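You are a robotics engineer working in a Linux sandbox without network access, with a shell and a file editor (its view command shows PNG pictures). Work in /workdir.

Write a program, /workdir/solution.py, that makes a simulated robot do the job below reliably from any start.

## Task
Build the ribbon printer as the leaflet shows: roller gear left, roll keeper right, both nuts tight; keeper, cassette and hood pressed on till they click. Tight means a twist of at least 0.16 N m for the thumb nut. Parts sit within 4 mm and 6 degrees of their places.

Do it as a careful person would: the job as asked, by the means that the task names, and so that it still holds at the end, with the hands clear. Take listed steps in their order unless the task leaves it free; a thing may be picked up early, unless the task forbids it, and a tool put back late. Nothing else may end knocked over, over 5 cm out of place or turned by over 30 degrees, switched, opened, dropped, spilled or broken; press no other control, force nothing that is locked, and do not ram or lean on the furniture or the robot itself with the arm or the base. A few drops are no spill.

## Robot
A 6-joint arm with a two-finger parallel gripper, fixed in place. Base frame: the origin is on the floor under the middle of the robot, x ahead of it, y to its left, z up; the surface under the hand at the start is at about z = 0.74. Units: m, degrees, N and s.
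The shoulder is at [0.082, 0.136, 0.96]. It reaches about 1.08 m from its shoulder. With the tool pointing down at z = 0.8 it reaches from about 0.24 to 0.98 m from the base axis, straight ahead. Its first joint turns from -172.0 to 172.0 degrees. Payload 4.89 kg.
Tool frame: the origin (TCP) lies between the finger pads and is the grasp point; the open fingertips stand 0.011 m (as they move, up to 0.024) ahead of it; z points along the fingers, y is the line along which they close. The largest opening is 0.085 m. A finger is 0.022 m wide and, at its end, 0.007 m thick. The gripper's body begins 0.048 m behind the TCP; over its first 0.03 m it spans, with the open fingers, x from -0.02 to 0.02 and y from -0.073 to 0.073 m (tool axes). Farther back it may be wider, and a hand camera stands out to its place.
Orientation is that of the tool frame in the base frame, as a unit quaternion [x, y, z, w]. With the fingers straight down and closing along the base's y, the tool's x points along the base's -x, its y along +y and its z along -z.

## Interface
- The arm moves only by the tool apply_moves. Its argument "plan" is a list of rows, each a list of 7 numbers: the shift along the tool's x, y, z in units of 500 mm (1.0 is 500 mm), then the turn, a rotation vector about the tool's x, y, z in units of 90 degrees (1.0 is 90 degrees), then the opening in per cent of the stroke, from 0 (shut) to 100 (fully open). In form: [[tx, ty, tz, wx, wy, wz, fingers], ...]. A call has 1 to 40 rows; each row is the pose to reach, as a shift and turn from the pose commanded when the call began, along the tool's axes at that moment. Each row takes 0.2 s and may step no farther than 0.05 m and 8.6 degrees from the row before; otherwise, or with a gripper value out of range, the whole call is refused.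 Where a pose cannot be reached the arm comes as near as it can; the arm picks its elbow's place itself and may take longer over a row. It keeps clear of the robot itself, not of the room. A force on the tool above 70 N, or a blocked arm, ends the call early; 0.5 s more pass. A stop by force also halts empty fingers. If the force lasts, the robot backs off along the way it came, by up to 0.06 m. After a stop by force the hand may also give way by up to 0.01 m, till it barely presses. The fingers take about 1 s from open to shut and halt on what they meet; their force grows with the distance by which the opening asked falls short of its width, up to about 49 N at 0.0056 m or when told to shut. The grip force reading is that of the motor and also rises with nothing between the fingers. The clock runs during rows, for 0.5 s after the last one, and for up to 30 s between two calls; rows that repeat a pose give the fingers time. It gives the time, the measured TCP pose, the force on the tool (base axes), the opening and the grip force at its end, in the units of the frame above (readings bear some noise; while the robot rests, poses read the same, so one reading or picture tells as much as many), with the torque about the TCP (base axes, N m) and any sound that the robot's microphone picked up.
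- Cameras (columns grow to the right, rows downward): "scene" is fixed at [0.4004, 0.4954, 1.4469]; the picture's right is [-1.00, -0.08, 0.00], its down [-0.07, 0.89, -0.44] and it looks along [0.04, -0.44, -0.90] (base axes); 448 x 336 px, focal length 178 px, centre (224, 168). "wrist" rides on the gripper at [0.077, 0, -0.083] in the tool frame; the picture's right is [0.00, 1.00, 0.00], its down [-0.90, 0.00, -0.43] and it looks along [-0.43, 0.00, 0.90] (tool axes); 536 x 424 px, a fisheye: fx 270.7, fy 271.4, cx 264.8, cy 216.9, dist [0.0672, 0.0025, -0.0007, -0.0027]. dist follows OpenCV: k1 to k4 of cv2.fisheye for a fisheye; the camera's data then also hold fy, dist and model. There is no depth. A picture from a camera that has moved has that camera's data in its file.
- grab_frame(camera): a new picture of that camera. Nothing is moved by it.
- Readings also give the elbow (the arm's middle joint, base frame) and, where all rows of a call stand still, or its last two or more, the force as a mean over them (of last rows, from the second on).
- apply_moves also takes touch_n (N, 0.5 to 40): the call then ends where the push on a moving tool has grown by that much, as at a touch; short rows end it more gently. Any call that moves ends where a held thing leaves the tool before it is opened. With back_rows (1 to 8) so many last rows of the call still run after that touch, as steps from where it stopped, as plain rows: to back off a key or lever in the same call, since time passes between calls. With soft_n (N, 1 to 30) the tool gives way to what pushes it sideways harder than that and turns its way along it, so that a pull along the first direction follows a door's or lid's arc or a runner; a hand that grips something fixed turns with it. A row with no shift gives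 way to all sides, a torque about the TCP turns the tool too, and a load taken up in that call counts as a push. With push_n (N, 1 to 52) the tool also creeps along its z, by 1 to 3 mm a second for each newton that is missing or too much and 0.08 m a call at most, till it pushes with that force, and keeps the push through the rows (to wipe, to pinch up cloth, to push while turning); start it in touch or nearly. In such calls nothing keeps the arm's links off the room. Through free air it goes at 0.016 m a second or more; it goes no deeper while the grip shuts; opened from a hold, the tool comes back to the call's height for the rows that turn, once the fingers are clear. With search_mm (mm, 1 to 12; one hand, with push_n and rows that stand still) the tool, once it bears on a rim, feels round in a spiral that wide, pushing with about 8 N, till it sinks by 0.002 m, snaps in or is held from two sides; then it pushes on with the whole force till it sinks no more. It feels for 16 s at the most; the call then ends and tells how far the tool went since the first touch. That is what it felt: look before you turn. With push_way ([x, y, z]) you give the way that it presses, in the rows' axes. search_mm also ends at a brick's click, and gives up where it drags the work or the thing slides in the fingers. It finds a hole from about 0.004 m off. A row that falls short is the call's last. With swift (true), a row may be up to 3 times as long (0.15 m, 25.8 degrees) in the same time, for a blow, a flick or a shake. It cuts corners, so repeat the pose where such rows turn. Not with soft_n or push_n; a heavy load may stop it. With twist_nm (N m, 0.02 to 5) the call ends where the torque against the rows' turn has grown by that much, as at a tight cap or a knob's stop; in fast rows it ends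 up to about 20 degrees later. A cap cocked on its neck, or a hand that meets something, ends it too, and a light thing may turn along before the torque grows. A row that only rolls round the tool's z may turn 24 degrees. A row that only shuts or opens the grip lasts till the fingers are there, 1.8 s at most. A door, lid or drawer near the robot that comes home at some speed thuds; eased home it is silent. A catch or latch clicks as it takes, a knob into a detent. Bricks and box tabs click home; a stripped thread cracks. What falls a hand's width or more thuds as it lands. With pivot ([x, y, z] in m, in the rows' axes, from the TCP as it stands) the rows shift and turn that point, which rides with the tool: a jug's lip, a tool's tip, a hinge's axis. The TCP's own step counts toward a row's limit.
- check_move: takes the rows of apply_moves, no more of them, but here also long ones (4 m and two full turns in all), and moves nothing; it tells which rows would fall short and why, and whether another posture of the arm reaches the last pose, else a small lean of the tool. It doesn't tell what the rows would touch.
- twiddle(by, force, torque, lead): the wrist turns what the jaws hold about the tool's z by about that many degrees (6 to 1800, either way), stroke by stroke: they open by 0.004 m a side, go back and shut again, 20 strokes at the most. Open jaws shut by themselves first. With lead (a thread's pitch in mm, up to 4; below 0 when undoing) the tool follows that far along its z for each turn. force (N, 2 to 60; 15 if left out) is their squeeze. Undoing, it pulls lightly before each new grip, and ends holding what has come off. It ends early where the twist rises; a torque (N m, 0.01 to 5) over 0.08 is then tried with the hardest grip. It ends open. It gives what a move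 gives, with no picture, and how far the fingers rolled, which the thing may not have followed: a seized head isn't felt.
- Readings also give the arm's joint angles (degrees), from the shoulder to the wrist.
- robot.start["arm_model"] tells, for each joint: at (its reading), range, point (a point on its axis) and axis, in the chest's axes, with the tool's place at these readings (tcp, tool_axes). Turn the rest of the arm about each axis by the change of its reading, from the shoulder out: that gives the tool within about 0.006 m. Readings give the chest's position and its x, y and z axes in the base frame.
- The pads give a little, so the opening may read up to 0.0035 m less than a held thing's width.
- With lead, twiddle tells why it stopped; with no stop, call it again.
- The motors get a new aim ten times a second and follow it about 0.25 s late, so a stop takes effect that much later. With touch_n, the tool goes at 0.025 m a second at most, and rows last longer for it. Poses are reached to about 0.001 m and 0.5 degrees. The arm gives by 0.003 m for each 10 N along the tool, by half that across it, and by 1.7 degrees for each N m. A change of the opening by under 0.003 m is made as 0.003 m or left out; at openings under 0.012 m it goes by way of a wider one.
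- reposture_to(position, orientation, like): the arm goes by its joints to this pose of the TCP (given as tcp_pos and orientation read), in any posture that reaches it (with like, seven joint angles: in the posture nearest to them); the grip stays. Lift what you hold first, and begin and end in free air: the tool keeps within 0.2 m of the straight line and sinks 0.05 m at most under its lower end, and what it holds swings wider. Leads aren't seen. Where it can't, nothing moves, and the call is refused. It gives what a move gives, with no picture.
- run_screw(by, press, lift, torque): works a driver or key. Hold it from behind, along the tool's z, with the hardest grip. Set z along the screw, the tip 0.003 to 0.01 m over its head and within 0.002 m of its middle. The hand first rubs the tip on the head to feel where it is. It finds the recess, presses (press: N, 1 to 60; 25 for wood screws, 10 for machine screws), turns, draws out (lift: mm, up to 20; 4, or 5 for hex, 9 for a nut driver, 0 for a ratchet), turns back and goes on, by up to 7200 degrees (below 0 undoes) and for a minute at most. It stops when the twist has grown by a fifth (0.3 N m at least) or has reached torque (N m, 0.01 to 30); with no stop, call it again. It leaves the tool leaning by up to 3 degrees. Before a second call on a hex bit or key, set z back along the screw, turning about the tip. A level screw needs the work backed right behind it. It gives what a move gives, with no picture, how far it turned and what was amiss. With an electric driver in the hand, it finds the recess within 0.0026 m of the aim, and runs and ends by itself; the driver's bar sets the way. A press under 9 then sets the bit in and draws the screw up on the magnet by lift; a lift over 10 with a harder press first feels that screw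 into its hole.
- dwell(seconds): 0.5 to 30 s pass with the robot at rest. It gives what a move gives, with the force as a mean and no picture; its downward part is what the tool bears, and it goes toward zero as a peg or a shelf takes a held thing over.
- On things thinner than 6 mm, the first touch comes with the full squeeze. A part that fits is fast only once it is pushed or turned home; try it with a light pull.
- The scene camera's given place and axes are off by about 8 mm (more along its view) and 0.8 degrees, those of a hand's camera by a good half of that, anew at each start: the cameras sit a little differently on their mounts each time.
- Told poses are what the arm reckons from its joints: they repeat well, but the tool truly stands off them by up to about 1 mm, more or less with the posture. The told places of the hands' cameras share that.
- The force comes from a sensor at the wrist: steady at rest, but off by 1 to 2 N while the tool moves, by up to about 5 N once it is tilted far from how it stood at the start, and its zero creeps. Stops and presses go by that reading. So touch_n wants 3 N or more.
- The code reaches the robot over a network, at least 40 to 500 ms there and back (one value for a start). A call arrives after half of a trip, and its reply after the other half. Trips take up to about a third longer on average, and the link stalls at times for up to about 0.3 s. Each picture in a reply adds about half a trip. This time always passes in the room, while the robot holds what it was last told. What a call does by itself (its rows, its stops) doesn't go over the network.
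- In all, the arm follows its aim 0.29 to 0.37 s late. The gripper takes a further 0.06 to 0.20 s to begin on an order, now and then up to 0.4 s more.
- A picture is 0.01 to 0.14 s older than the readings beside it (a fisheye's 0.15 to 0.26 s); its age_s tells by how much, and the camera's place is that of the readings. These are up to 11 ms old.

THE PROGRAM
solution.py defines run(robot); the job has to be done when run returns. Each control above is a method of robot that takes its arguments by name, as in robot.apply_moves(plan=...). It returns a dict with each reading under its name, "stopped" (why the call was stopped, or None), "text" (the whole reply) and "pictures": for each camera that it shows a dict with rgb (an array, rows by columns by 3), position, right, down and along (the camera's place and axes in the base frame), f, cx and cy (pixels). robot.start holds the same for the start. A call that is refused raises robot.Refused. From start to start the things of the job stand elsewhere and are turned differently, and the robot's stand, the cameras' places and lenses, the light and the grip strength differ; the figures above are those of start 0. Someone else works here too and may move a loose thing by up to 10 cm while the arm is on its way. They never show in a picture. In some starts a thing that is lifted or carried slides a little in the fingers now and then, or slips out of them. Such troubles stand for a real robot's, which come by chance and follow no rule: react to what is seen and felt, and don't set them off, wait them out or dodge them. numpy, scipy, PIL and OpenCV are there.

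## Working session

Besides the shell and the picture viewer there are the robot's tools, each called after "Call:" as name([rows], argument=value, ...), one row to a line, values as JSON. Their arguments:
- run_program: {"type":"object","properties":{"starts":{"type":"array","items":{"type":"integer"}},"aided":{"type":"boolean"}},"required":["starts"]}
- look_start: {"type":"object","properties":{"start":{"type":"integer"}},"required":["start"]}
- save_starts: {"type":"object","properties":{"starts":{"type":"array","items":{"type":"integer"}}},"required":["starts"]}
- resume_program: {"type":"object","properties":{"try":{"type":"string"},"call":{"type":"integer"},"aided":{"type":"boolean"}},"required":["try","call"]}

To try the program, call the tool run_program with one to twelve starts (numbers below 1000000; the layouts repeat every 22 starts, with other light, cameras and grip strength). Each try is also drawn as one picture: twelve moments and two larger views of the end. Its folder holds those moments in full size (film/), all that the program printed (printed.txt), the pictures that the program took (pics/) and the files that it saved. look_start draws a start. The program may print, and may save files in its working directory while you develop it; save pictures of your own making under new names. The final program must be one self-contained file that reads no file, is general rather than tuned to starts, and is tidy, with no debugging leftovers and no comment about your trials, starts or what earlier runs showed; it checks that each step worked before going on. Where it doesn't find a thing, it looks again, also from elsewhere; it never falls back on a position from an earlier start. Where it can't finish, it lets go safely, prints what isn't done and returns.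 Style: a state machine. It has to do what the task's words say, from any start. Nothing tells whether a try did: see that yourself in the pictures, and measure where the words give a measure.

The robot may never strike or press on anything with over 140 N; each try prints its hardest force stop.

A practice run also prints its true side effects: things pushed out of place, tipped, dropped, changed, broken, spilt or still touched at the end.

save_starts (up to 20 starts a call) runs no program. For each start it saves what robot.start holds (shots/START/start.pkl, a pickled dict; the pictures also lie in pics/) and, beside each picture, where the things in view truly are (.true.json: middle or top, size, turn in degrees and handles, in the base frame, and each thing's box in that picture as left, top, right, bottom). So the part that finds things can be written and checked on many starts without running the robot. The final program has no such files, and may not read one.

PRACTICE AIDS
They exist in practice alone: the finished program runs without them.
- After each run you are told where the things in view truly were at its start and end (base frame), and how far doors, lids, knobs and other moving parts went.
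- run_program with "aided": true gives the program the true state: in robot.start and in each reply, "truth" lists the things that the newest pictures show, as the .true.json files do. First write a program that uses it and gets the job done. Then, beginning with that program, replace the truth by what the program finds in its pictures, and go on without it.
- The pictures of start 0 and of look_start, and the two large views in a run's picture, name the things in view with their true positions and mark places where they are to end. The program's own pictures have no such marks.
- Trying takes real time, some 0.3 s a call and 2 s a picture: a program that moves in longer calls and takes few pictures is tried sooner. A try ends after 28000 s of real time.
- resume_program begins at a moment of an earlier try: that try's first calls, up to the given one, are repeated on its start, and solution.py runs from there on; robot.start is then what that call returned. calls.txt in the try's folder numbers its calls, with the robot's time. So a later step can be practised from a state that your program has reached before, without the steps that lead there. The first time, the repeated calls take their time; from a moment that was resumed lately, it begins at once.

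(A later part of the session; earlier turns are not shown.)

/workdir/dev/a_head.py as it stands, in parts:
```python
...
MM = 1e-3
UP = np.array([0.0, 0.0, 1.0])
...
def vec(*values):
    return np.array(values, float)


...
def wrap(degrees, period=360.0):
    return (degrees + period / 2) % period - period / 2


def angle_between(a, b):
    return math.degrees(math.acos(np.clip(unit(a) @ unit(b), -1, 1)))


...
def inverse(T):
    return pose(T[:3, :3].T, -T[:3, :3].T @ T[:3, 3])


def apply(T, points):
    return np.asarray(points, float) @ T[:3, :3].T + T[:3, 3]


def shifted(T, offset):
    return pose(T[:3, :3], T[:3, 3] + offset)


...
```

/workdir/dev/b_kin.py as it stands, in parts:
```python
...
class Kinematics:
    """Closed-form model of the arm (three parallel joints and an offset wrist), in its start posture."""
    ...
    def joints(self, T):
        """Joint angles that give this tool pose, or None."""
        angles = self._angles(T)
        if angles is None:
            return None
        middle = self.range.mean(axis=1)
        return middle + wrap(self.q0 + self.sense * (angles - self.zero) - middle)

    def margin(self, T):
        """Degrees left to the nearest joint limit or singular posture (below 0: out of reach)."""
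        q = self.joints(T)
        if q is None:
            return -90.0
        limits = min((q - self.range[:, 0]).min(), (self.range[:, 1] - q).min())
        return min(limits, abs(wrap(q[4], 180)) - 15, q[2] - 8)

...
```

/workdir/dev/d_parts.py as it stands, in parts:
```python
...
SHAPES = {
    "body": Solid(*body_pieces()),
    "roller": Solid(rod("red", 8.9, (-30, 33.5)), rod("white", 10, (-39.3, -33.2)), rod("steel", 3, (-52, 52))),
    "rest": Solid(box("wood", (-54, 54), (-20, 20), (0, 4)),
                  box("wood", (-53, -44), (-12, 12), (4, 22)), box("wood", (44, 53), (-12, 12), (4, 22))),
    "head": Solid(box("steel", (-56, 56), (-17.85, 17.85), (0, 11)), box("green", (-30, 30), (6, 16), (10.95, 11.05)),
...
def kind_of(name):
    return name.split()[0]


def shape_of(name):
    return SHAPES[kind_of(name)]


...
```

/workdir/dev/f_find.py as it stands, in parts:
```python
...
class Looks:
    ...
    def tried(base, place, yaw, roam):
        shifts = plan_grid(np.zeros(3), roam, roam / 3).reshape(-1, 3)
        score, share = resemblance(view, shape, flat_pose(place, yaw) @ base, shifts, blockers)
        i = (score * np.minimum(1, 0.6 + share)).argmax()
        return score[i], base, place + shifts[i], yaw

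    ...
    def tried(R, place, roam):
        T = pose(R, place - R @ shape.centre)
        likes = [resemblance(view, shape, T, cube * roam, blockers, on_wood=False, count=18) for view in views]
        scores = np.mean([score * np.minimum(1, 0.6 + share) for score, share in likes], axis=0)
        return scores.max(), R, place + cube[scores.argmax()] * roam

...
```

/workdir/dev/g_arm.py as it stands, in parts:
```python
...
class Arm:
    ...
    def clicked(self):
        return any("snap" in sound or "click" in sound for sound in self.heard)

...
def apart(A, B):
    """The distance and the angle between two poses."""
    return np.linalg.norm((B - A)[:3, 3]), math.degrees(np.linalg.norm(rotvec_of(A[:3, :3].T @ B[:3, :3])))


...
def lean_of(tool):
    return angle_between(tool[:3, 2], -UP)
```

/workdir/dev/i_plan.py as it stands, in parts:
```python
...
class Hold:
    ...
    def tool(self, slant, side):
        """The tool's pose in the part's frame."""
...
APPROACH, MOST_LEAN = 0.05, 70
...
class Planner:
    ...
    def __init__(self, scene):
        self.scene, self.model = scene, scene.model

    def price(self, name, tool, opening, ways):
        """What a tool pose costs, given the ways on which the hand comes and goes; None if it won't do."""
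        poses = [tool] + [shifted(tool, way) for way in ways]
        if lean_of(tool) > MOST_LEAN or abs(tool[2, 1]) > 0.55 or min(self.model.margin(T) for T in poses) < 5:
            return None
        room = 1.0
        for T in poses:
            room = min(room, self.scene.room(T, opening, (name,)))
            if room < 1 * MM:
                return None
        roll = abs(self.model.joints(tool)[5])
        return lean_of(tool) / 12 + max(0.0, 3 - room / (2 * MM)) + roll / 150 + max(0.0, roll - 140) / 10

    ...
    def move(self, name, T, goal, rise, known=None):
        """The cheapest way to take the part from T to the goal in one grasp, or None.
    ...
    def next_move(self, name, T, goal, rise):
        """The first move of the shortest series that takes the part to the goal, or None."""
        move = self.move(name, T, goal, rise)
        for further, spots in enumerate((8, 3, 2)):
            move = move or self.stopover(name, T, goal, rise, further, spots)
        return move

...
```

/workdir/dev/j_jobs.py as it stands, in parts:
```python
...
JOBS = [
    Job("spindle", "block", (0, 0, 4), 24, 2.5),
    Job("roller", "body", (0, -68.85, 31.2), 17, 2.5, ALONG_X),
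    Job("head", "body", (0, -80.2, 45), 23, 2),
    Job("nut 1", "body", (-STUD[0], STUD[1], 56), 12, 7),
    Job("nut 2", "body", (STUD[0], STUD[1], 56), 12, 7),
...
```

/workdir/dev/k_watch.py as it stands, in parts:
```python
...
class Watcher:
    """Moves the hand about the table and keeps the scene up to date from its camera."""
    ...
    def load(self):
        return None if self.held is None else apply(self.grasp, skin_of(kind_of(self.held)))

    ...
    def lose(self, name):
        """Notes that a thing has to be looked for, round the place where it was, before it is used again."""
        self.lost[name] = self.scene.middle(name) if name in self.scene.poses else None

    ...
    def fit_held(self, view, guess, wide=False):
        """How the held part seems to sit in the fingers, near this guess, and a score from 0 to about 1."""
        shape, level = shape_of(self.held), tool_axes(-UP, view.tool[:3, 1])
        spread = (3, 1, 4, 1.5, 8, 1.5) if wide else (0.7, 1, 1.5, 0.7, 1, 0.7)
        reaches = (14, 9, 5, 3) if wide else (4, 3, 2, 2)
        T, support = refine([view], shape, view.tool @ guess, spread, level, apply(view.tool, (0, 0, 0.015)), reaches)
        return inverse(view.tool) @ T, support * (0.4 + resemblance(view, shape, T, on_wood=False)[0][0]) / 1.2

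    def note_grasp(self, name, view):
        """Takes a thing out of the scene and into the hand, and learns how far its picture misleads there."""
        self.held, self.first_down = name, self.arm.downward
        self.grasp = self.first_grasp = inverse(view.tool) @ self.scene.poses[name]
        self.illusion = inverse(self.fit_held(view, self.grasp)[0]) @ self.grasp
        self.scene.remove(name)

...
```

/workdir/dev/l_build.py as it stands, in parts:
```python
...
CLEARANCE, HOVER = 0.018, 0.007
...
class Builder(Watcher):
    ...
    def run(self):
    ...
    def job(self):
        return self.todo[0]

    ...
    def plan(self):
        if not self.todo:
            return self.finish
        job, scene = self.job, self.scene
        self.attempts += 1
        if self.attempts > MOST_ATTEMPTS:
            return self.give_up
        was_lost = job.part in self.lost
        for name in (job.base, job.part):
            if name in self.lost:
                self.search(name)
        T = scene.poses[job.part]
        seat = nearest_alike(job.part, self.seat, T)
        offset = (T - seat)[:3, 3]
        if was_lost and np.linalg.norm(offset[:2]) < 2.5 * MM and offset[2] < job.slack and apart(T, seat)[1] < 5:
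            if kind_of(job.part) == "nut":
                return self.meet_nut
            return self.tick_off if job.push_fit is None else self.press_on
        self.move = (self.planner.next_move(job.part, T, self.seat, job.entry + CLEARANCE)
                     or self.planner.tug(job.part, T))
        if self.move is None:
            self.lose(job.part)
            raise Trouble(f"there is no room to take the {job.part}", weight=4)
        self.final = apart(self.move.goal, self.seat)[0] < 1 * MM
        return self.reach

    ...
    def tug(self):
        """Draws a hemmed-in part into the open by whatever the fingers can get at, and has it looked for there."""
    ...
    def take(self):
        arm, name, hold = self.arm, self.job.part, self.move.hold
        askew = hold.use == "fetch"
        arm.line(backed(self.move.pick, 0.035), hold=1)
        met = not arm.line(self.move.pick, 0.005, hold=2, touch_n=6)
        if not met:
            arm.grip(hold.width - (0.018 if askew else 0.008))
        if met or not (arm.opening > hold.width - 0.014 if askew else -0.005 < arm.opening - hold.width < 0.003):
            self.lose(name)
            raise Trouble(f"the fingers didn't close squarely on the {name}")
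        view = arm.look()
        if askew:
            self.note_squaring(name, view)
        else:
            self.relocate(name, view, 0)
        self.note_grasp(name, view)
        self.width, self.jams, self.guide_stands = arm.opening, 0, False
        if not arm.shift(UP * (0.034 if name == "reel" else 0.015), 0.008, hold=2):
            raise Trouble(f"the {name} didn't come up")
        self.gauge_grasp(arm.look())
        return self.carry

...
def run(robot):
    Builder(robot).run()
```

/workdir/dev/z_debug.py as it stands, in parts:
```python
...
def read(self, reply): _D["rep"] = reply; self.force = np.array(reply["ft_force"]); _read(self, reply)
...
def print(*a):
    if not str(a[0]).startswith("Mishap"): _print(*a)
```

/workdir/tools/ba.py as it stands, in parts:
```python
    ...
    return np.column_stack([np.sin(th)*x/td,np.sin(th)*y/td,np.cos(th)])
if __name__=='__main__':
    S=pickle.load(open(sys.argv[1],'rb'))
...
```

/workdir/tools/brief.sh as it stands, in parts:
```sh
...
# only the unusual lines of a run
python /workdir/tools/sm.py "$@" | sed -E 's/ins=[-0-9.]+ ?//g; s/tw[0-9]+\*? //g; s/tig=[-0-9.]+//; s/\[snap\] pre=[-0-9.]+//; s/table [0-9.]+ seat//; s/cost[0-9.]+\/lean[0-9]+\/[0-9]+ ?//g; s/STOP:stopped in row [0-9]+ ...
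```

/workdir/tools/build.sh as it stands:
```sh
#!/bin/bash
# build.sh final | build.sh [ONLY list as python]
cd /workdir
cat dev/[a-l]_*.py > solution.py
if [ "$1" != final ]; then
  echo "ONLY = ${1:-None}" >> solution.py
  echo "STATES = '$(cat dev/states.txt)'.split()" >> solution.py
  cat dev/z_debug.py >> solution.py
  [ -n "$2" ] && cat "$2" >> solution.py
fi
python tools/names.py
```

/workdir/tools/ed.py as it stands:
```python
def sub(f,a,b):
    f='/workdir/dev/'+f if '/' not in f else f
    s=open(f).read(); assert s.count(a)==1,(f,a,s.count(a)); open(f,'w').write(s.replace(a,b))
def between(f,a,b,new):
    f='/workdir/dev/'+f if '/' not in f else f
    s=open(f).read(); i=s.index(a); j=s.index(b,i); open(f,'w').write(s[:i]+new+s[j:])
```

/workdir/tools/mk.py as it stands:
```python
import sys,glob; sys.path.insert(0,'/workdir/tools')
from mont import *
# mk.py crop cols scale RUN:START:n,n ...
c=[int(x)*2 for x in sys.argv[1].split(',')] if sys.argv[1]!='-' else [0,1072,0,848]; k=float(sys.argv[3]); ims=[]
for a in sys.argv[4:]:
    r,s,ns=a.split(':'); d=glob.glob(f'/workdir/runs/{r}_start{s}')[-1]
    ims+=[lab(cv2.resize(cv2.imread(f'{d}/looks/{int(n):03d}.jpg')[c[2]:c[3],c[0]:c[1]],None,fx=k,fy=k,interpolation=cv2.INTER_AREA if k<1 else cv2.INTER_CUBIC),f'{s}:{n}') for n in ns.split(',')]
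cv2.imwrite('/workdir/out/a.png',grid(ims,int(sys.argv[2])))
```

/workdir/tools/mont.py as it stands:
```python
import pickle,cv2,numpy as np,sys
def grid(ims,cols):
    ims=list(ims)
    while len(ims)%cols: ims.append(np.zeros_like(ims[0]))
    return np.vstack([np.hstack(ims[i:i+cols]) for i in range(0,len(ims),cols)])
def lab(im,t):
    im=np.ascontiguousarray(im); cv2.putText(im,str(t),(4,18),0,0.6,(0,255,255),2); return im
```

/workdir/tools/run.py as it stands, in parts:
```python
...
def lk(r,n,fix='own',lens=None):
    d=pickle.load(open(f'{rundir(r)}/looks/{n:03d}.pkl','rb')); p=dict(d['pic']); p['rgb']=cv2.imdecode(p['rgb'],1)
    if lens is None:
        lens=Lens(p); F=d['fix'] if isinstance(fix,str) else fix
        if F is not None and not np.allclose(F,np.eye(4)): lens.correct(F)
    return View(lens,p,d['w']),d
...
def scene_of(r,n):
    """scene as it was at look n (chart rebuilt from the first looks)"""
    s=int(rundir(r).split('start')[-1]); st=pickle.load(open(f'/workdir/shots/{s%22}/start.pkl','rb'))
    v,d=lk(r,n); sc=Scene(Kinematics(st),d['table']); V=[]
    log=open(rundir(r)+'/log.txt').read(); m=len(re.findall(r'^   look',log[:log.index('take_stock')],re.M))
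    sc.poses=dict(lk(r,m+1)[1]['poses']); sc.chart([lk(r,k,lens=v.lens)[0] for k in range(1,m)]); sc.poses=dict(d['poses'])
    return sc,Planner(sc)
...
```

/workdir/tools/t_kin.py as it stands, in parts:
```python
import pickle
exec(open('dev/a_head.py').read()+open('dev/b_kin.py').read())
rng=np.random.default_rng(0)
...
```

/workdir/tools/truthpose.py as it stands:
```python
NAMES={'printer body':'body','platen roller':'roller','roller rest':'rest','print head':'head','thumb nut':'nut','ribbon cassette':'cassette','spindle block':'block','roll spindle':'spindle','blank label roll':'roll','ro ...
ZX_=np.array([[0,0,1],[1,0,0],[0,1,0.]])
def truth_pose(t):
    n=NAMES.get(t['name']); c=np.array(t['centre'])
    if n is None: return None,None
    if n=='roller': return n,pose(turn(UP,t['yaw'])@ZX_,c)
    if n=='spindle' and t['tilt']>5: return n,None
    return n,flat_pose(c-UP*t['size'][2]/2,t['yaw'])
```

View /workdir/out/a.png

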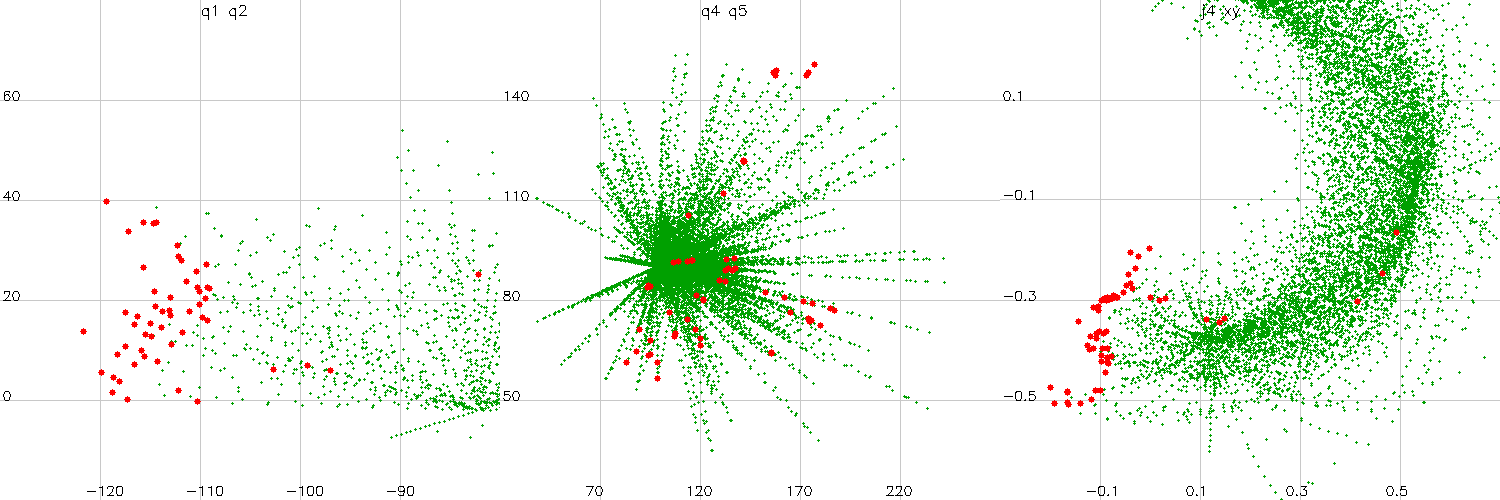

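```bash
cd /workdir && python - <<'EOF'
exec(open('/workdir/tools/run.py').read())
for n in (77,79,80,81,82,86,88,89,90,95,103,106,107,112,115,116,121):
    v,d=lk('034_start437',n); t=[t for t in d['truth'] if 'cassette' in t['name']]
    T=d['poses'].get('cassette') if not d['held'] else v.tool@d['grasp']
    print(n,d['held'],[(x['centre'],x['yaw'],x['tilt']) for x in t],'believed',apply(T,SHAPES['cassette'].centre),'z',T[:3,2],'tilt %.0f'%angle_between(T[:3,2],UP))
EOF
python tools/mk.py 130,400,130,400 4 0.7 034:437:79,80,81,84,88,89,90,93
```

```text
Traceback (most recent call last):
  File "<stdin>", line 5, in <module>
  File "<string>", line 78, in apply
TypeError: 'NoneType' object is not subscriptable
```

View /workdir/out/a.png

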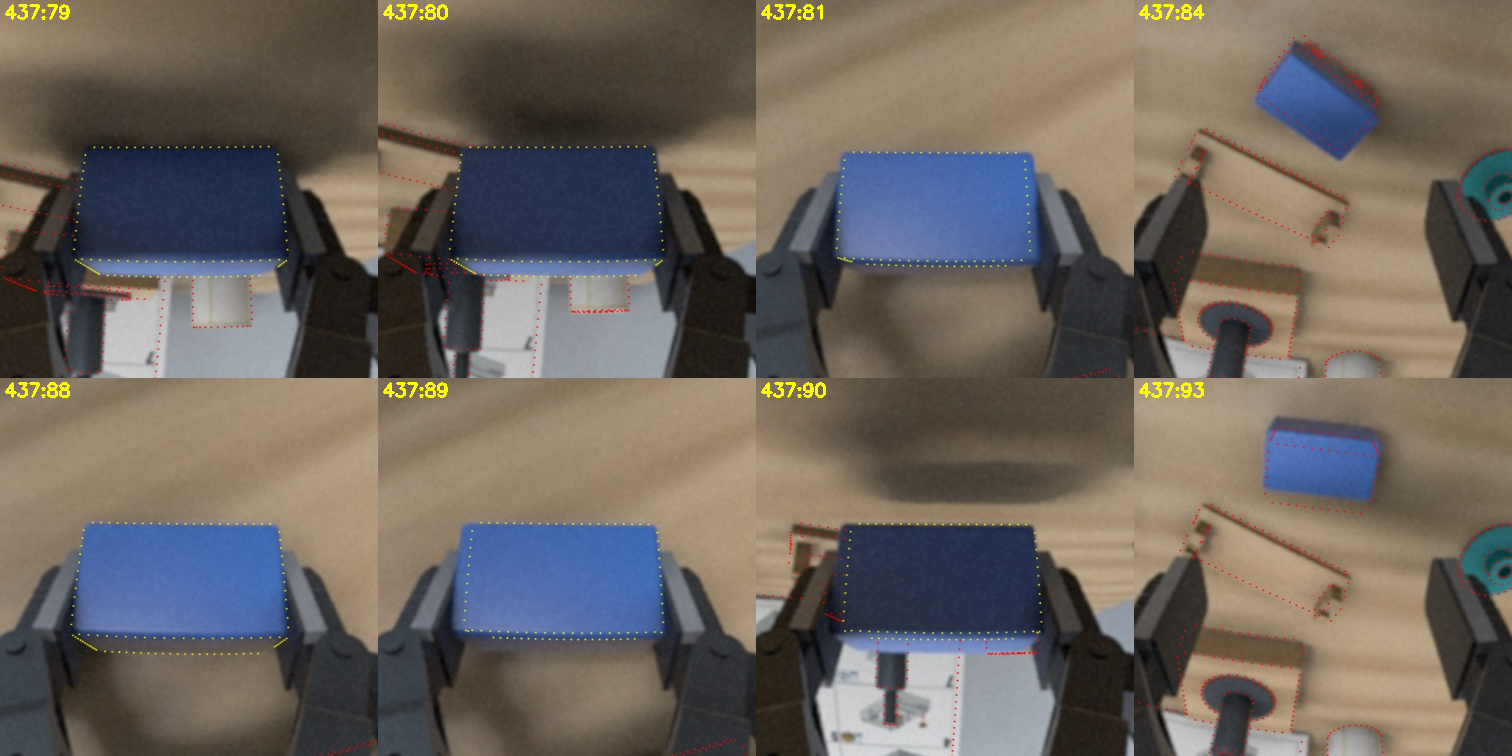

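```bash
cd /workdir && cat > /tmp/g.py <<'EOF'
exec(open('/workdir/tools/run.py').read())
class A: pass
def replay(r,n0,ns):
    v0,_=lk(r,n0); d1=lk(r,n0+1)[1]; name=d1['held']
    w=Watcher.__new__(Watcher); w.arm=A(); w.held=name; w.grasp=w.first_grasp=d1['grasp']; w.first_down=(v0.tool[:3,:3].T@-UP).tolist()
    w.illusion=inverse(w.fit_held(v0,w.grasp)[0])@w.grasp
    for n in ns:
        v,d=lk(r,n); down=(v.tool[:3,:3].T@-UP).tolist()
        ways=[down]+[w.first_down]*(angle_between(down,w.first_down)>20)
        slid=[shifted(w.first_grasp,s*MM*vec(*way)) for way in ways for s in (-6,-3,3,6,9,12,15)]
        swung=[w.fit_held(v,g,wide=True)[0]@w.illusion for g in [w.first_grasp]+slid[1::2]]
        f=lambda L:max((w.fit_held(v,g) for g in L),key=lambda f:f[1])
        c=shape_of(name).centre; t=[np.array(t['centre']) for t in d['truth'] if NAMES.get(t['name'])==kind_of(name)]
        out=[]
        for L in ([w.first_grasp],slid,swung):
            G,s=f(L); G=G@w.illusion; out.append('%.2f (%.1fmm/%.0f err %.1f)'%(s,1000*np.linalg.norm(apply(G,c)-apply(w.first_grasp,c)),apart(G,w.first_grasp)[1],1000*np.linalg.norm(apply(v.tool@G,c)-t[0]) if t else -1))
        print(r,n,name,*out)
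if __name__=='__main__':
    replay('034_start437',71,[72]); replay('034_start437',79,[80,81]); replay('034_start437',88,[89,90]); replay('034_start437',105,[106,107]); replay('034_start437',114,[115,116])
    replay('034_start436',66,[67]); replay('034_start436',82,[83,84]); replay('034_start433',36,[37,38]); replay('034_start437',45,[46,47,48,49]); replay('033_start424',40,[41,42,43])
EOF
python /tmp/g.py
```

```text
034_start437 72 cassette 0.63 (0.1mm/0 err 1.2) 0.64 (0.3mm/0 err 1.3) 0.93 (9.4mm/7 err 10.0)
034_start437 80 cassette 0.99 (0.6mm/0 err 2.1) 0.45 (5.1mm/0 err 4.8) 0.99 (0.8mm/0 err 2.2)
034_start437 81 cassette 0.57 (5.5mm/1 err 4.4) 0.57 (5.8mm/1 err 4.8) 0.95 (9.5mm/6 err 8.6)
034_start437 89 cassette 0.61 (0.1mm/0 err 0.8) 0.62 (0.2mm/0 err 0.7) 0.97 (8.4mm/6 err 7.6)
034_start437 90 cassette 0.99 (0.6mm/0 err 1.3) 0.99 (1.0mm/0 err 1.6) 0.97 (3.6mm/3 err 3.6)
034_start437 106 cassette 0.99 (0.1mm/0 err 2.5) 0.54 (3.5mm/5 err 4.1) 1.00 (0.6mm/0 err 2.2)
034_start437 107 cassette 0.66 (0.6mm/1 err 1.9) 0.66 (0.6mm/1 err 1.8) 0.93 (9.5mm/6 err 11.4)
034_start437 115 cassette 0.67 (0.1mm/0 err 1.8) 0.67 (0.2mm/0 err 1.8) 0.93 (9.1mm/6 err 9.3)
034_start437 116 cassette 0.96 (2.0mm/1 err 1.7) 1.00 (2.5mm/1 err 1.0) 0.97 (4.0mm/3 err 2.4)
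034_start436 67 cassette 0.29 (0.3mm/0 err 0.3) 0.32 (1.7mm/4 err 2.0) 0.92 (6.0mm/16 err 5.8)
034_start436 83 cassette 0.27 (0.2mm/0 err 1.9) 0.34 (1.9mm/3 err 2.7) 0.92 (7.2mm/17 err 6.5)
034_start436 84 cassette 0.72 (2.9mm/2 err 4.1) 0.76 (3.9mm/5 err 5.0) 0.59 (1.3mm/15 err 2.2)
034_start433 37 cassette 0.84 (0.1mm/0 err 2.6) 0.31 (3.2mm/1 err 4.1) 0.86 (6.9mm/13 err 7.9)
034_start433 38 cassette 0.68 (0.9mm/0 err 2.8) 0.37 (3.1mm/1 err 3.7) 0.82 (6.5mm/12 err 7.2)
034_start437 46 head 0.58 (0.1mm/0 err 1.3) 0.58 (0.1mm/0 err 1.3) 0.58 (0.1mm/0 err 1.3)
034_start437 47 head 0.13 (0.4mm/1 err 49.7) 0.17 (14.7mm/1 err 35.3) 0.24 (22.6mm/8 err 27.3)
034_start437 48 head 0.12 (0.6mm/1 err 50.3) 0.16 (11.5mm/1 err 38.4) 0.24 (23.0mm/7 err 26.9)
034_start437 49 head 0.14 (0.5mm/0 err 49.8) 0.17 (14.8mm/1 err 35.2) 0.26 (24.3mm/7 err 25.6)Traceback (most recent call last):
  File "/tmp/g.py", line 20, in <module>
    replay('034_start436',66,[67]); replay('034_start436',82,[83,84]); replay('034_start433',36,[37,38]); replay('034_start437',45,[46,47,48,49]); replay('033_start424',40,[41,42,43])
                                                                                                                                                   ~~~~~~^^^^^^^^^^^^^^^^^^^^^^^^^^^^^^
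  File "/tmp/g.py", line 6, in replay
    w.illusion=inverse(w.fit_held(v0,w.grasp)[0])@w.grasp
                       ~~~~~~~~~~^^^^^^^^^^^^
  File "<string>", line 1738, in fit_held
  File "<string>", line 381, in shape_of
  File "<string>", line 377, in kind_of
AttributeError: 'NoneType' object has no attribute 'split'
```

```bash
cd /workdir && cat > /tmp/e.py <<'EOF'
exec(open('/workdir/tools/ed.py').read())
sub('b_kin.py','''        """Degrees left to the nearest joint limit or singular posture (below 0: out of reach)."""''',
'''        """Degrees left to a joint's limit, a singular posture or the robot's own body (below 0: out of reach)."""''')
sub('b_kin.py','''        return min(limits, abs(wrap(q[4], 180)) - 15, q[2] - 8)''',
'''        return min(limits, abs(wrap(q[4], 180)) - 15, q[2] - 8, q[0] + 113.5, max(150 - q[3], 150 - q[4]))''')
sub('g_arm.py','''        return any("snap" in sound or "click" in sound for sound in self.heard)''',
'''        """Whether a push fit was heard to snap home, and not to pop out again."""
        sounds = " ".join(self.heard)
        return max(sounds.rfind("snap"), sounds.rfind("click")) > sounds.rfind("pop")''')
sub('i_plan.py','''        self.scene, self.model = scene, scene.model

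''','''        self.scene, self.model = scene, scene.model
        self.tried = []

    def worn_out(self, tool):
        """Whether the fingertips were sent to about these places three times, and didn't get the part."""
        return sum(np.linalg.norm(apply(T - tool, 0.02 * UP)) < 0.012 and abs(T[:3, 1] @ tool[:3, 1]) > 0.94
                   for T in self.tried) >= 3

''')
sub('i_plan.py','''        if lean_of(tool) > MOST_LEAN or abs(tool[2, 1]) > 0.55 or min(self.model.margin(T) for T in poses) < 5:
''','''        if lean_of(tool) > MOST_LEAN or abs(tool[2, 1]) > 0.55 or self.worn_out(tool) \\
                or min(self.model.margin(T) for T in poses) < 5:
''')
sub('l_build.py','''        if self.move is None:
            self.lose(job.part)
''','''        if self.move is None:
            self.planner.tried.clear()
            self.lose(job.part)
''')
sub('l_build.py','''        self.final = apart(self.move.goal, self.seat)[0] < 1 * MM
''','''        self.planner.tried.append(self.move.pick)
        self.final = apart(self.move.goal, self.seat)[0] < 1 * MM
''')
sub('l_build.py','''        self.note_grasp(name, view)
''','''        self.note_grasp(name, view)
        self.planner.tried.clear()
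''')
EOF
python /tmp/e.py && tools/build.sh final && cat > /tmp/t.py <<'EOF'
exec(open('/workdir/tools/run.py').read())
# the two stuck scenes, planned offline
for r,n,name in (('034_start432',47,'cassette'),('034_start434',40,'head'),('034_start434',70,'head')):
    sc,pl=scene_of(r,n); job=[j for j in JOBS if j.part==name][0]; seat=sc.poses['body']@job.seat
    for k in range(5):
        t0=time.time(); mv=pl.next_move(name,sc.poses[name],seat,job.entry+CLEARANCE) or pl.tug(name,sc.poses[name])
        if mv is None: print(r,n,k,None); break
        print(r,n,k,mv.hold.use,'cost %.1f lean %.0f open %.0f'%(mv.cost,lean_of(mv.pick),mv.opening*1000),'tip',apply(inverse(sc.poses[name])@mv.pick,(0,0,0.02))*1000,sc.model.joints(mv.pick).round(0),'%.0fs'%(time.time()-t0))
        pl.tried.append(mv.pick)
        if name=='cassette': break
# right-most things of the layouts
for s in (14,):
    st=pickle.load(open(f'shots/{s}/start.pkl','rb')); m=Kinematics(st); print(m.base)
EOF
python /tmp/t.py; python - <<'EOF'
import glob,json,math,pickle
L=[]
for f in glob.glob('/workdir/shots/*/pics/*scene*.true.json'):
    d=json.load(open(f)); d=d if isinstance(d,list) else d.get('things',d)
    for t in d:
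        if not isinstance(t,dict) or t['name'].split()[-1] not in 'body roller head nut cassette block spindle roll keeper hood'.split(): continue
        c=t.get('centre') or t.get('middle'); x,y=c[0]-0.06,c[1]; r=math.hypot(x,y)
        L.append((math.degrees(math.atan2(y,x)-math.asin(0.136/r)),r,t['name'],f.split('/')[3]))
L.sort(); print(len(L)); [print('%.0f %.2f %s %s'%l) for l in L[:12]]
EOF
```

```text
034_start432 47 0 turn cost 4.3 lean 0 open 79 tip [ 0.    9.15 16.  ] [-91.  30. 114. 144.  90. -50.] 10s
034_start434 40 0 fit cost 2.7 lean 10 open 60 tip [ 0.   -0.    4.63] [ 39.  36.  99. 126.  87. 110.] 0s
034_start434 40 1 fit cost 2.7 lean 10 open 60 tip [ 0.   -0.    4.63] [ 39.  36.  99. 126.  87. 110.] 0s
034_start434 40 2 fit cost 2.7 lean 10 open 60 tip [ 0.   -0.    4.63] [ 39.  36.  99. 126.  87. 110.] 0s
034_start434 40 3 tug cost 4.1 lean 0 open 51 tip [-15.761   0.249   4.105] [ 42.  35. 105. 140.  90. 114.] 5s
034_start434 40 4 tug cost 4.1 lean 0 open 51 tip [-15.761   0.249   4.105] [ 42.  35. 105. 140.  90. 114.] 5s
034_start434 70 0 fit cost 2.9 lean 0 open 60 tip [0.   0.   4.63] [ 40.  34. 107. 141.  90. 112.] 0s
034_start434 70 1 fit cost 2.9 lean 0 open 60 tip [0.   0.   4.63] [ 40.  34. 107. 141.  90. 112.] 0s
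034_start434 70 2 fit cost 2.9 lean 0 open 60 tip [0.   0.   4.63] [ 40.  34. 107. 141.  90. 112.] 0s
034_start434 70 3 fetch cost 11.5 lean 38 open 85 tip [ 3.425 -1.821 10.4  ] [ 48.  50.  74.  91. 109. -26.] 3s
034_start434 70 4 fetch cost 11.5 lean 38 open 85 tip [ 3.425 -1.821 10.4  ] [ 48.  50.  74.  91. 109. -26.] 4s
[ 0.06 -0.    0.96]
865
-106 0.71 thumb nut 1004
-106 0.71 thumb nut 14
-106 0.71 thumb nut 520
-106 0.71 thumb nut 542
-96 0.72 thumb nut 1004
-96 0.72 thumb nut 14
-96 0.72 thumb nut 520
-96 0.72 thumb nut 542
-94 0.95 roll hood 1004
-94 0.95 roll hood 14
-94 0.95 roll hood 520
-94 0.95 roll hood 542
```

```bash
cd /workdir && cp -r dev old/dev_036 && tools/build.sh "['spindle','roller','head','cassette']" dev/t_flip.py
```

```text
(no output)
```

Call:
run_program(starts=[432,434,438,439], aided=true)

```text
start 432: the program ran to its end; ended at 1808 s after 530 calls; force stops 0; side effects: none; picture: runs/036_start432/film.png
truly, at the start (base frame, m): printer body middle [0.319, -0.683, 0.774], turned 45.0 degrees; roll spindle middle [0.622, -0.483, 0.792], turned -2.0 degrees; blank label roll middle [0.665, -0.601, 0.764], turned 91.0 degrees; platen roller middle [0.399, -0.507, 0.759], turned -130.0 degrees; print head middle [0.222, -0.869, 0.745], turned -42.0 degrees; roll keeper middle [0.45, -0.566, 0.747], turned 52.0 degrees; ribbon cassette middle [0.217, -0.534, 0.756], turned -120.0 degrees; roll hood middle [0.135, -0.95, 0.764], turned -109.0 degrees; thumb nut middle [0.121, -0.722, 0.747], turned -26.0 degrees; thumb nut middle [-0.006, -0.702, 0.747], turned 53.0 degrees; roller rest middle [0.4, -0.507, 0.751], turned -130.0 degrees; spindle block middle [0.488, -0.658, 0.754], turned -135.0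 degrees
truly, at the end (base frame, m): printer body middle [0.319, -0.683, 0.774], turned 45.0 degrees; roll spindle middle [0.488, -0.656, 0.796], turned -14.0 degrees; blank label roll middle [0.665, -0.601, 0.764], turned 91.0 degrees; platen roller middle [0.367, -0.731, 0.771], turned 45.0 degrees; print head middle [0.376, -0.739, 0.79], turned 46.0 degrees; roll keeper middle [0.45, -0.566, 0.747], turned 52.0 degrees; ribbon cassette middle [0.271, -0.45, 0.756], turned -151.0 degrees; roll hood middle [0.135, -0.95, 0.764], turned -109.0 degrees; thumb nut middle [0.121, -0.722, 0.747], turned -26.0 degrees; thumb nut middle [-0.006, -0.702, 0.747], turned 53.0 degrees; roller rest middle [0.399, -0.507, 0.751], turned -130.0 degrees; spindle block middle [0.488, -0.657, 0.754], turned -135.0 degrees
Not done: cassette on body

start 434: the program ran to its end; ended at 1684 s after 472 calls; force stops 0; side effects: none; picture: runs/036_start434/film.png
truly, at the start (base frame, m): printer body middle [0.546, 0.592, 0.774], turned 25.0 degrees; roll spindle middle [0.293, 0.724, 0.76], turned 180.0 degrees; blank label roll middle [0.231, 0.801, 0.764], turned -41.0 degrees; platen roller middle [0.36, 0.454, 0.759], turned 0.0 degrees; print head middle [0.46, 0.391, 0.745], turned 0.0 degrees; roll keeper middle [0.212, 0.673, 0.747], turned 83.0 degrees; ribbon cassette middle [0.748, 0.565, 0.756], turned 12.0 degrees; roll hood middle [0.727, 0.684, 0.764], turned 172.0 degrees; thumb nut middle [0.675, 0.478, 0.747], turned -85.0 degrees; thumb nut middle [0.706, 0.334, 0.747], turned -5.0 degrees; roller rest middle [0.36, 0.455, 0.751], turned 0.0 degrees; spindle block middle [0.352, 0.59, 0.754], turned 30.0 degrees
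truly, at the end (base frame, m): printer body middle [0.546, 0.592, 0.774], turned 25.0 degrees; roll spindle middle [0.351, 0.59, 0.796], turned -162.0 degrees; blank label roll middle [0.231, 0.801, 0.764], turned -41.0 degrees; platen roller middle [0.574, 0.53, 0.771], turned 25.0 degrees; print head middle [0.58, 0.52, 0.79], turned 25.0 degrees; roll keeper middle [0.212, 0.673, 0.747], turned 83.0 degrees; ribbon cassette middle [0.557, 0.568, 0.764], turned -155.0 degrees; roll hood middle [0.727, 0.684, 0.764], turned 172.0 degrees; thumb nut middle [0.675, 0.478, 0.747], turned -85.0 degrees; thumb nut middle [0.706, 0.334, 0.747], turned -5.0 degrees; spindle block middle [0.352, 0.59, 0.754], turned 30.0 degrees; roller rest middle [0.356, 0.469, 0.751], turned 9.0 degrees; leaflet middle [0.53, 0.873, 0.873], turned 0.0 degrees; rubber band carton middle [0.86, 0.782, 0.753], turned -3.0 degrees; staple carton middle [0.81, 0.85, 0.755], turned -6.0 degrees
All steps are done.

start 438: the program ran to its end; ended at 767 s after 253 calls; force stops 0; side effects: none; picture: runs/036_start438/film.png
truly, at the start (base frame, m): printer body middle [0.519, 0.6, 0.774], turned 2.0 degrees; roll spindle middle [0.537, 0.371, 0.792], turned -170.0 degrees; blank label roll middle [0.233, 0.673, 0.764], turned -122.0 degrees; platen roller middle [0.311, 0.53, 0.759], turned -9.0 degrees; print head middle [0.656, 0.526, 0.745], turned 1.0 degrees; roll keeper middle [0.208, 0.538, 0.747], turned -1.0 degrees; ribbon cassette middle [0.672, 0.675, 0.756], turned 135.0 degrees; roll hood middle [0.827, 0.369, 0.764], turned -99.0 degrees; thumb nut middle [0.607, 0.397, 0.747], turned -154.0 degrees; thumb nut middle [0.821, 0.61, 0.747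], turned -17.0 degrees; roller rest middle [0.312, 0.53, 0.751], turned -9.0 degrees
truly, at the end (base frame, m): printer body middle [0.519, 0.6, 0.774], turned 2.0 degrees; roll spindle middle [0.37, 0.659, 0.796], turned -136.0 degrees; blank label roll middle [0.233, 0.673, 0.764], turned -122.0 degrees; platen roller middle [0.521, 0.531, 0.771], turned 2.0 degrees; print head middle [0.522, 0.52, 0.79], turned 1.0 degrees; roll keeper middle [0.208, 0.538, 0.747], turned -1.0 degrees; ribbon cassette middle [0.52, 0.574, 0.764], turned 1.0 degrees; roll hood middle [0.827, 0.369, 0.764], turned -99.0 degrees; thumb nut middle [0.607, 0.397, 0.747], turned -154.0 degrees; thumb nut middle [0.821, 0.61, 0.747], turned -17.0 degrees; spindle block middle [0.37, 0.66, 0.754], turned 0.0 degrees; leaflet middle [0.541, 0.836, 0.873], turned 2.0 degrees; roller rest middle [0.312, 0.53, 0.751], turned -9.0 degrees; staple carton middle [0.81, 0.85, 0.755], turned -6.0 degrees; rubber band carton middle [0.86, 0.782, 0.753], turned -3.0 degrees
All steps are done.

start 439: the program ran to its end; ended at 978 s after 303 calls; force stops 0; side effects: none; picture: runs/036_start439/film.png
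truly, at the start (base frame, m): printer body middle [0.578, 0.565, 0.774], turned 16.0 degrees; roll spindle middle [0.335, 0.595, 0.792], turned -79.0 degrees; blank label roll middle [0.276, 0.739, 0.764], turned -137.0 degrees; platen roller middle [0.415, 0.507, 0.759], turned -16.0 degrees; print head middle [0.74, 0.433, 0.745], turned -3.0 degrees; roll keeper middle [0.304, 0.372, 0.747], turned 120.0 degrees; ribbon cassette middle [0.517, 0.383, 0.756], turned -178.0 degrees; roll hood middle [0.782, 0.528, 0.764], turned 177.0 degrees; spindle block middle [0.42, 0.61, 0.754], turned 0.0 degrees; roller rest middle [0.416, 0.508, 0.751], turned -16.0 degrees
truly, at the end (base frame, m): printer body middle [0.578, 0.565, 0.774], turned 16.0 degrees; roll spindle middle [0.42, 0.609, 0.796], turned -83.0 degrees; blank label roll middle [0.276, 0.739, 0.764], turned -137.0 degrees; platen roller middle [0.596, 0.498, 0.771], turned 16.0 degrees; print head middle [0.6, 0.488, 0.79], turned 16.0 degrees; roll keeper middle [0.304, 0.372, 0.747], turned 120.0 degrees; ribbon cassette middle [0.585, 0.54, 0.764], turned -164.0 degrees; roll hood middle [0.783, 0.529, 0.764], turned 177.0 degrees; thumb nut middle [0.707, 0.323, 0.747], turned -152.0 degrees; thumb nut middle [0.784, 0.255, 0.747], turned -21.0 degrees; spindle block middle [0.42, 0.61, 0.754], turned 0.0 degrees; roller rest middle [0.416, 0.508, 0.751], turned -15.0 degrees; leaflet middle [0.554, 0.81, 0.873], turned 3.0 degrees; staple carton middle [0.86, 0.8, 0.755], turned -6.0 degrees; rubber band carton middle [0.91, 0.732, 0.753], turned -3.0 degrees
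All steps are done.
```

```bash
cd /workdir && tools/build.sh final; python tools/sm.py 036 | sed -E 's/ins=[-0-9.]+ ?//g; s/STOP:stopped in row [0-9]+: //g; s/cpu-[a-z_]+[0-9]+ ?//g; s/\{search [a-z]+ [0-9]+\} //g; s/ \{found [0-9]+\}//g; s/ flat [0-9.]+ free [0-9.]+//g' | grep -vE '^   (spindle|roller)' | cut -c1-1500
```

```text
== 036_start432
   head {!! 27 DROP up0.5 z113} <recover> {ex 32 True up[0.00 0.00 1.00] z5} {!! 33 the fingers didn't close squarely on the head} <recover> {ex 38 True up[0.00 0.00 1.00] z5} 
   cassette {!! 47 DROP up0.5 z100} <recover> {ex 52 True up[0.00 -1.00 -0.00] z16} cost12.3/lean35/55/turnup1.0 {!! 55 DROP up1.0 z101} <recover> {ex 60 True up[0.00 -1.00 -0.00] z16} cost11.1/lean54/36/fitup1.0 {!! 60 apply_moves was refused: row 1 steps farther than a row can; nothing moved} <recover> cost11.1/lean54/36/fitup1.0 {!! 61 the fingers didn't close squarely on the cassette} <recover> {ex 66 True up[0.00 -1.00 -0.00] z16} cost11.2/lean54/36/fitup1.0 {!! 67 the fingers didn't close squarely on the cassette} <recover> {ex 72 True up[0.00 -1.00 -0.00] z16} cost1.7/lean0/0/tugup-0.0 <tug> touch-tug {ex 78 True up[0.00 -1.00 -0.00] z16} cost14.7/lean55/35/turnup1.0 {!! 79 the fingers didn't close squarely on the cassette} <recover> {ex 84 True up[0.00 -1.00 -0.00] z16} cost14.7/lean55/35/turnup1.0 {!! 85 the fingers didn't close squarely on the cassette} <recover> {ex 90 True up[0.00 -1.00 -0.00] z16} cost14.7/lean55/35/turnup1.0 {!! 91 the fingers didn't close squarely on the cassette} <recover> {ex 96 True up[0.00 -1.00 -0.00] z16} cost1.7/lean0/0/tugup-0.0 <tug> touch-tug {ex 102 True up[0.00 -1.00 -0.00] z16} cost1.7/lean0/0/tugup-0.0 <tug> touch-tug {ex 108 True up[0.00 -1.00 -0.00] z16} cost2.0/lean0/0/tugup-0.0 <tug> touch-tug {ex 114 True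 up[0.00 -1.00 -0.00] z16} cost2.4/lean0/0/tugup-0.0 <tug> touch-tug {ex 120 True up[0.00 -1.00 -0.00] z16} cost2.5/lean0/0/tugup-0.0 <tug> touch-tug {ex 126 True up[0.00 -1.00 -0.00] z16} cost2.4/lean0/0/tugup-0.0 <tug> touc
   END 1808.3 left ['cassette']
== 036_start434
   head {!! 32 DROP up0.5 z114} <recover> {ex 37 True up[0.00 0.00 1.00] z5} cost5.7/lean12/12 
   cassette {!! 46 DROP up0.7 z94} <recover> {ex 51 True up[0.00 1.00 0.00] z16} cost9.2/lean54/36/fitup1.0 G[54]19.5mm/12.0 {!! 54 DROP up1.0 z92} <recover> {ex 59 True up[0.00 1.00 0.00] z16} cost4.5/lean0/0/turnup0.0 <set_down> {ex 68 True up[0.00 0.00 -1.00] z16} cost11.8/lean35/55/turnup0.0 <set_down> G[72]5.9mm/5.7 {ex 77 True up[0.00 0.00 -1.00] z16} cost11.8/lean55/35/turnup0.0 G[80]3.7mm/6.6 <set_down> G[81]0.8mm/3.4 {ex 86 True up[0.00 0.00 -1.00] z16} cost11.8/lean35/55/turnup0.0 <set_down> G[90]2.1mm/0.6 {ex 95 True up[0.00 0.00 -1.00] z16} cost11.8/lean55/35/turnup0.0 <set_down> G[99]5.2mm/4.5 {ex 104 True up[0.00 0.00 -1.00] z16} cost11.8/lean35/55/turnup0.0 <set_down> G[108]6.9mm/4.7 {ex 113 True up[0.00 0.00 -1.00] z16} cost11.8/lean55/35/turnup0.0 G[116]7.3mm/3.9 <set_down> G[117]5.8mm/5.1 {ex 122 True up[0.00 0.00 -1.00] z16} cost11.8/lean35/55/turnup0.0 <set_down> G[126]5.6mm/5.1 {ex 131 True up[0.00 0.00 -1.00] z16} cost11.8/lean55/35/turnup0.0 G[134]7.3mm/3.7 <set_down> {ex 140 True up[0.00 1.00 0.00] z16} cost12.1/lean45/45/turnup1.0 <set_down> G[144]2.3mm/10.9 {ex 149 True up[0.00 0.00 1.00] z16} {!! 152 DROP up0.5 z100} <recover> {ex 157 True up[0.00 -1.00 -0.00] z16} cost9.9/lean54/36/fitup1.0 G[160]6.7mm/10.6 <set_down> G[161]5.3mm/8.5 rea[162]:cassette=0.77/5.6mm [snap] pre=-4.2
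   END 1683.0 left []
== 036_start438
   head {!! 26 DROP up0.5 z113} <recover> {ex 31 True up[-0.00 -0.02 -1.00] z5} cost12.5/lean35/55/turnup0.0 <set_down> {ex 40 True up[-1.00 0.00 0.00] z56} cost8.2/lean66/24 
   cassette touch-take {!! 49 the fingers didn't close squarely on the cassette} <recover> {ex 54 True up[0.00 0.00 1.00] z16} {!! 57 DROP up0.7 z94} <recover> {ex 62 True up[0.00 -1.00 -0.00] z16} cost13.8/lean35/55/turnup1.0 [thud] {!! 65 DROP up1.0 z104} <recover> {ex 70 True up[0.00 0.00 1.00] z16} {!! 73 DROP up0.5 z100} <recover> {ex 78 True up[0.00 1.00 0.00] z16} cost9.4/lean54/36/fitup1.0 G[81]6.7mm/11.7 <set_down> G[82]2.1mm/0.4 rea[83]:cassette=0.84/4.0mm [snap] pre=-2.7 tic[90]:hood=0.55/3.5mm
   END 766.9 left []
== 036_start439
   head {!! 23 DROP up0.5 z114} <recover> {ex 28 True up[-0.00 0.00 -1.00] z6} cost9.9/lean55/35/turnup0.0 <set_down> {ex 37 True up[-1.00 -0.00 -0.00] z57} cost7.6/lean44/46 G[41]5.9mm/1.2 it sank and bears again, or is held from two sides   SPIRAL 
   cassette rea[44]:cassette=0.00/0.0mm {!! 47 DROP up0.7 z95} <recover> {ex 52 True up[0.00 1.00 0.00] z16} cost9.2/lean54/36/fitup1.0 {!! 55 DROP up1.0 z92} <recover> {ex 60 True up[0.00 0.00 -1.00] z16} cost12.3/lean35/55/turnup0.0 <set_down> {ex 69 True up[0.00 0.00 -1.00] z16} cost10.9/lean35/55/turnup0.0 <set_down> {ex 78 True up[-1.00 -0.00 -0.00] z25} cost11.2/lean45/45/turnup1.0 rea[79]:cassette=0.27/1.3mm <set_down> {ex 87 True up[-0.00 -0.00 1.00] z17} [thud] {!! 90 DROP up0.6 z115} <recover> {ex 95 True up[0.00 1.00 0.00] z16} cost8.9/lean54/36/fitup1.0 <set_down> G[99]2.4mm/1.5 [snap] pre=0.7
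   END 977.2 left []
```

```bash
cd /workdir; ls; ls dev tools old; wc -l solution.py dev/*.py; awk 'length>120' solution.py | head
```

```text
dev
old
out
pics
runs
shots
solution.py
start0
tools
dev:
a_head.py
b_kin.py
c_solid.py
d_parts.py
e_view.py
ex1.py
ex2.py
ex3.py
ex4.py
ex5.py
f_find.py
g_arm.py
h_scene.py
i_plan.py
j_jobs.py
k_watch.py
l_build.py
lib0.py
states.txt
t_drop.py
t_early.py
t_flip.py
t_odd.py
x_arm.py
z_debug.py

old:
dev_017
dev_019
dev_022
dev_026
dev_027
dev_028
dev_029
dev_032
dev_036
final_028.py

tools:
ba.py
brief.sh
build.sh
data.py
dims.py
drops.py
ed.py
geo.py
held.py
lg.sh
list.py
lk.py
mk.py
mont.py
names.py
quiet.txt
run.py
sm.py
t_kin.py
t_plan.py
track.py
truthpose.py
vis.py
  2215 solution.py
   103 dev/a_head.py
    76 dev/b_kin.py
   144 dev/c_solid.py
    82 dev/d_parts.py
   300 dev/e_view.py
    16 dev/ex1.py
    13 dev/ex2.py
    33 dev/ex3.py
    11 dev/ex4.py
    18 dev/ex5.py
   185 dev/f_find.py
   127 dev/g_arm.py
   210 dev/h_scene.py
   231 dev/i_plan.py
    31 dev/j_jobs.py
   301 dev/k_watch.py
   425 dev/l_build.py
    38 dev/lib0.py
    19 dev/t_drop.py
    20 dev/t_early.py
    21 dev/t_flip.py
    36 dev/t_odd.py
    52 dev/x_arm.py
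   120 dev/z_debug.py
  4827 total
```

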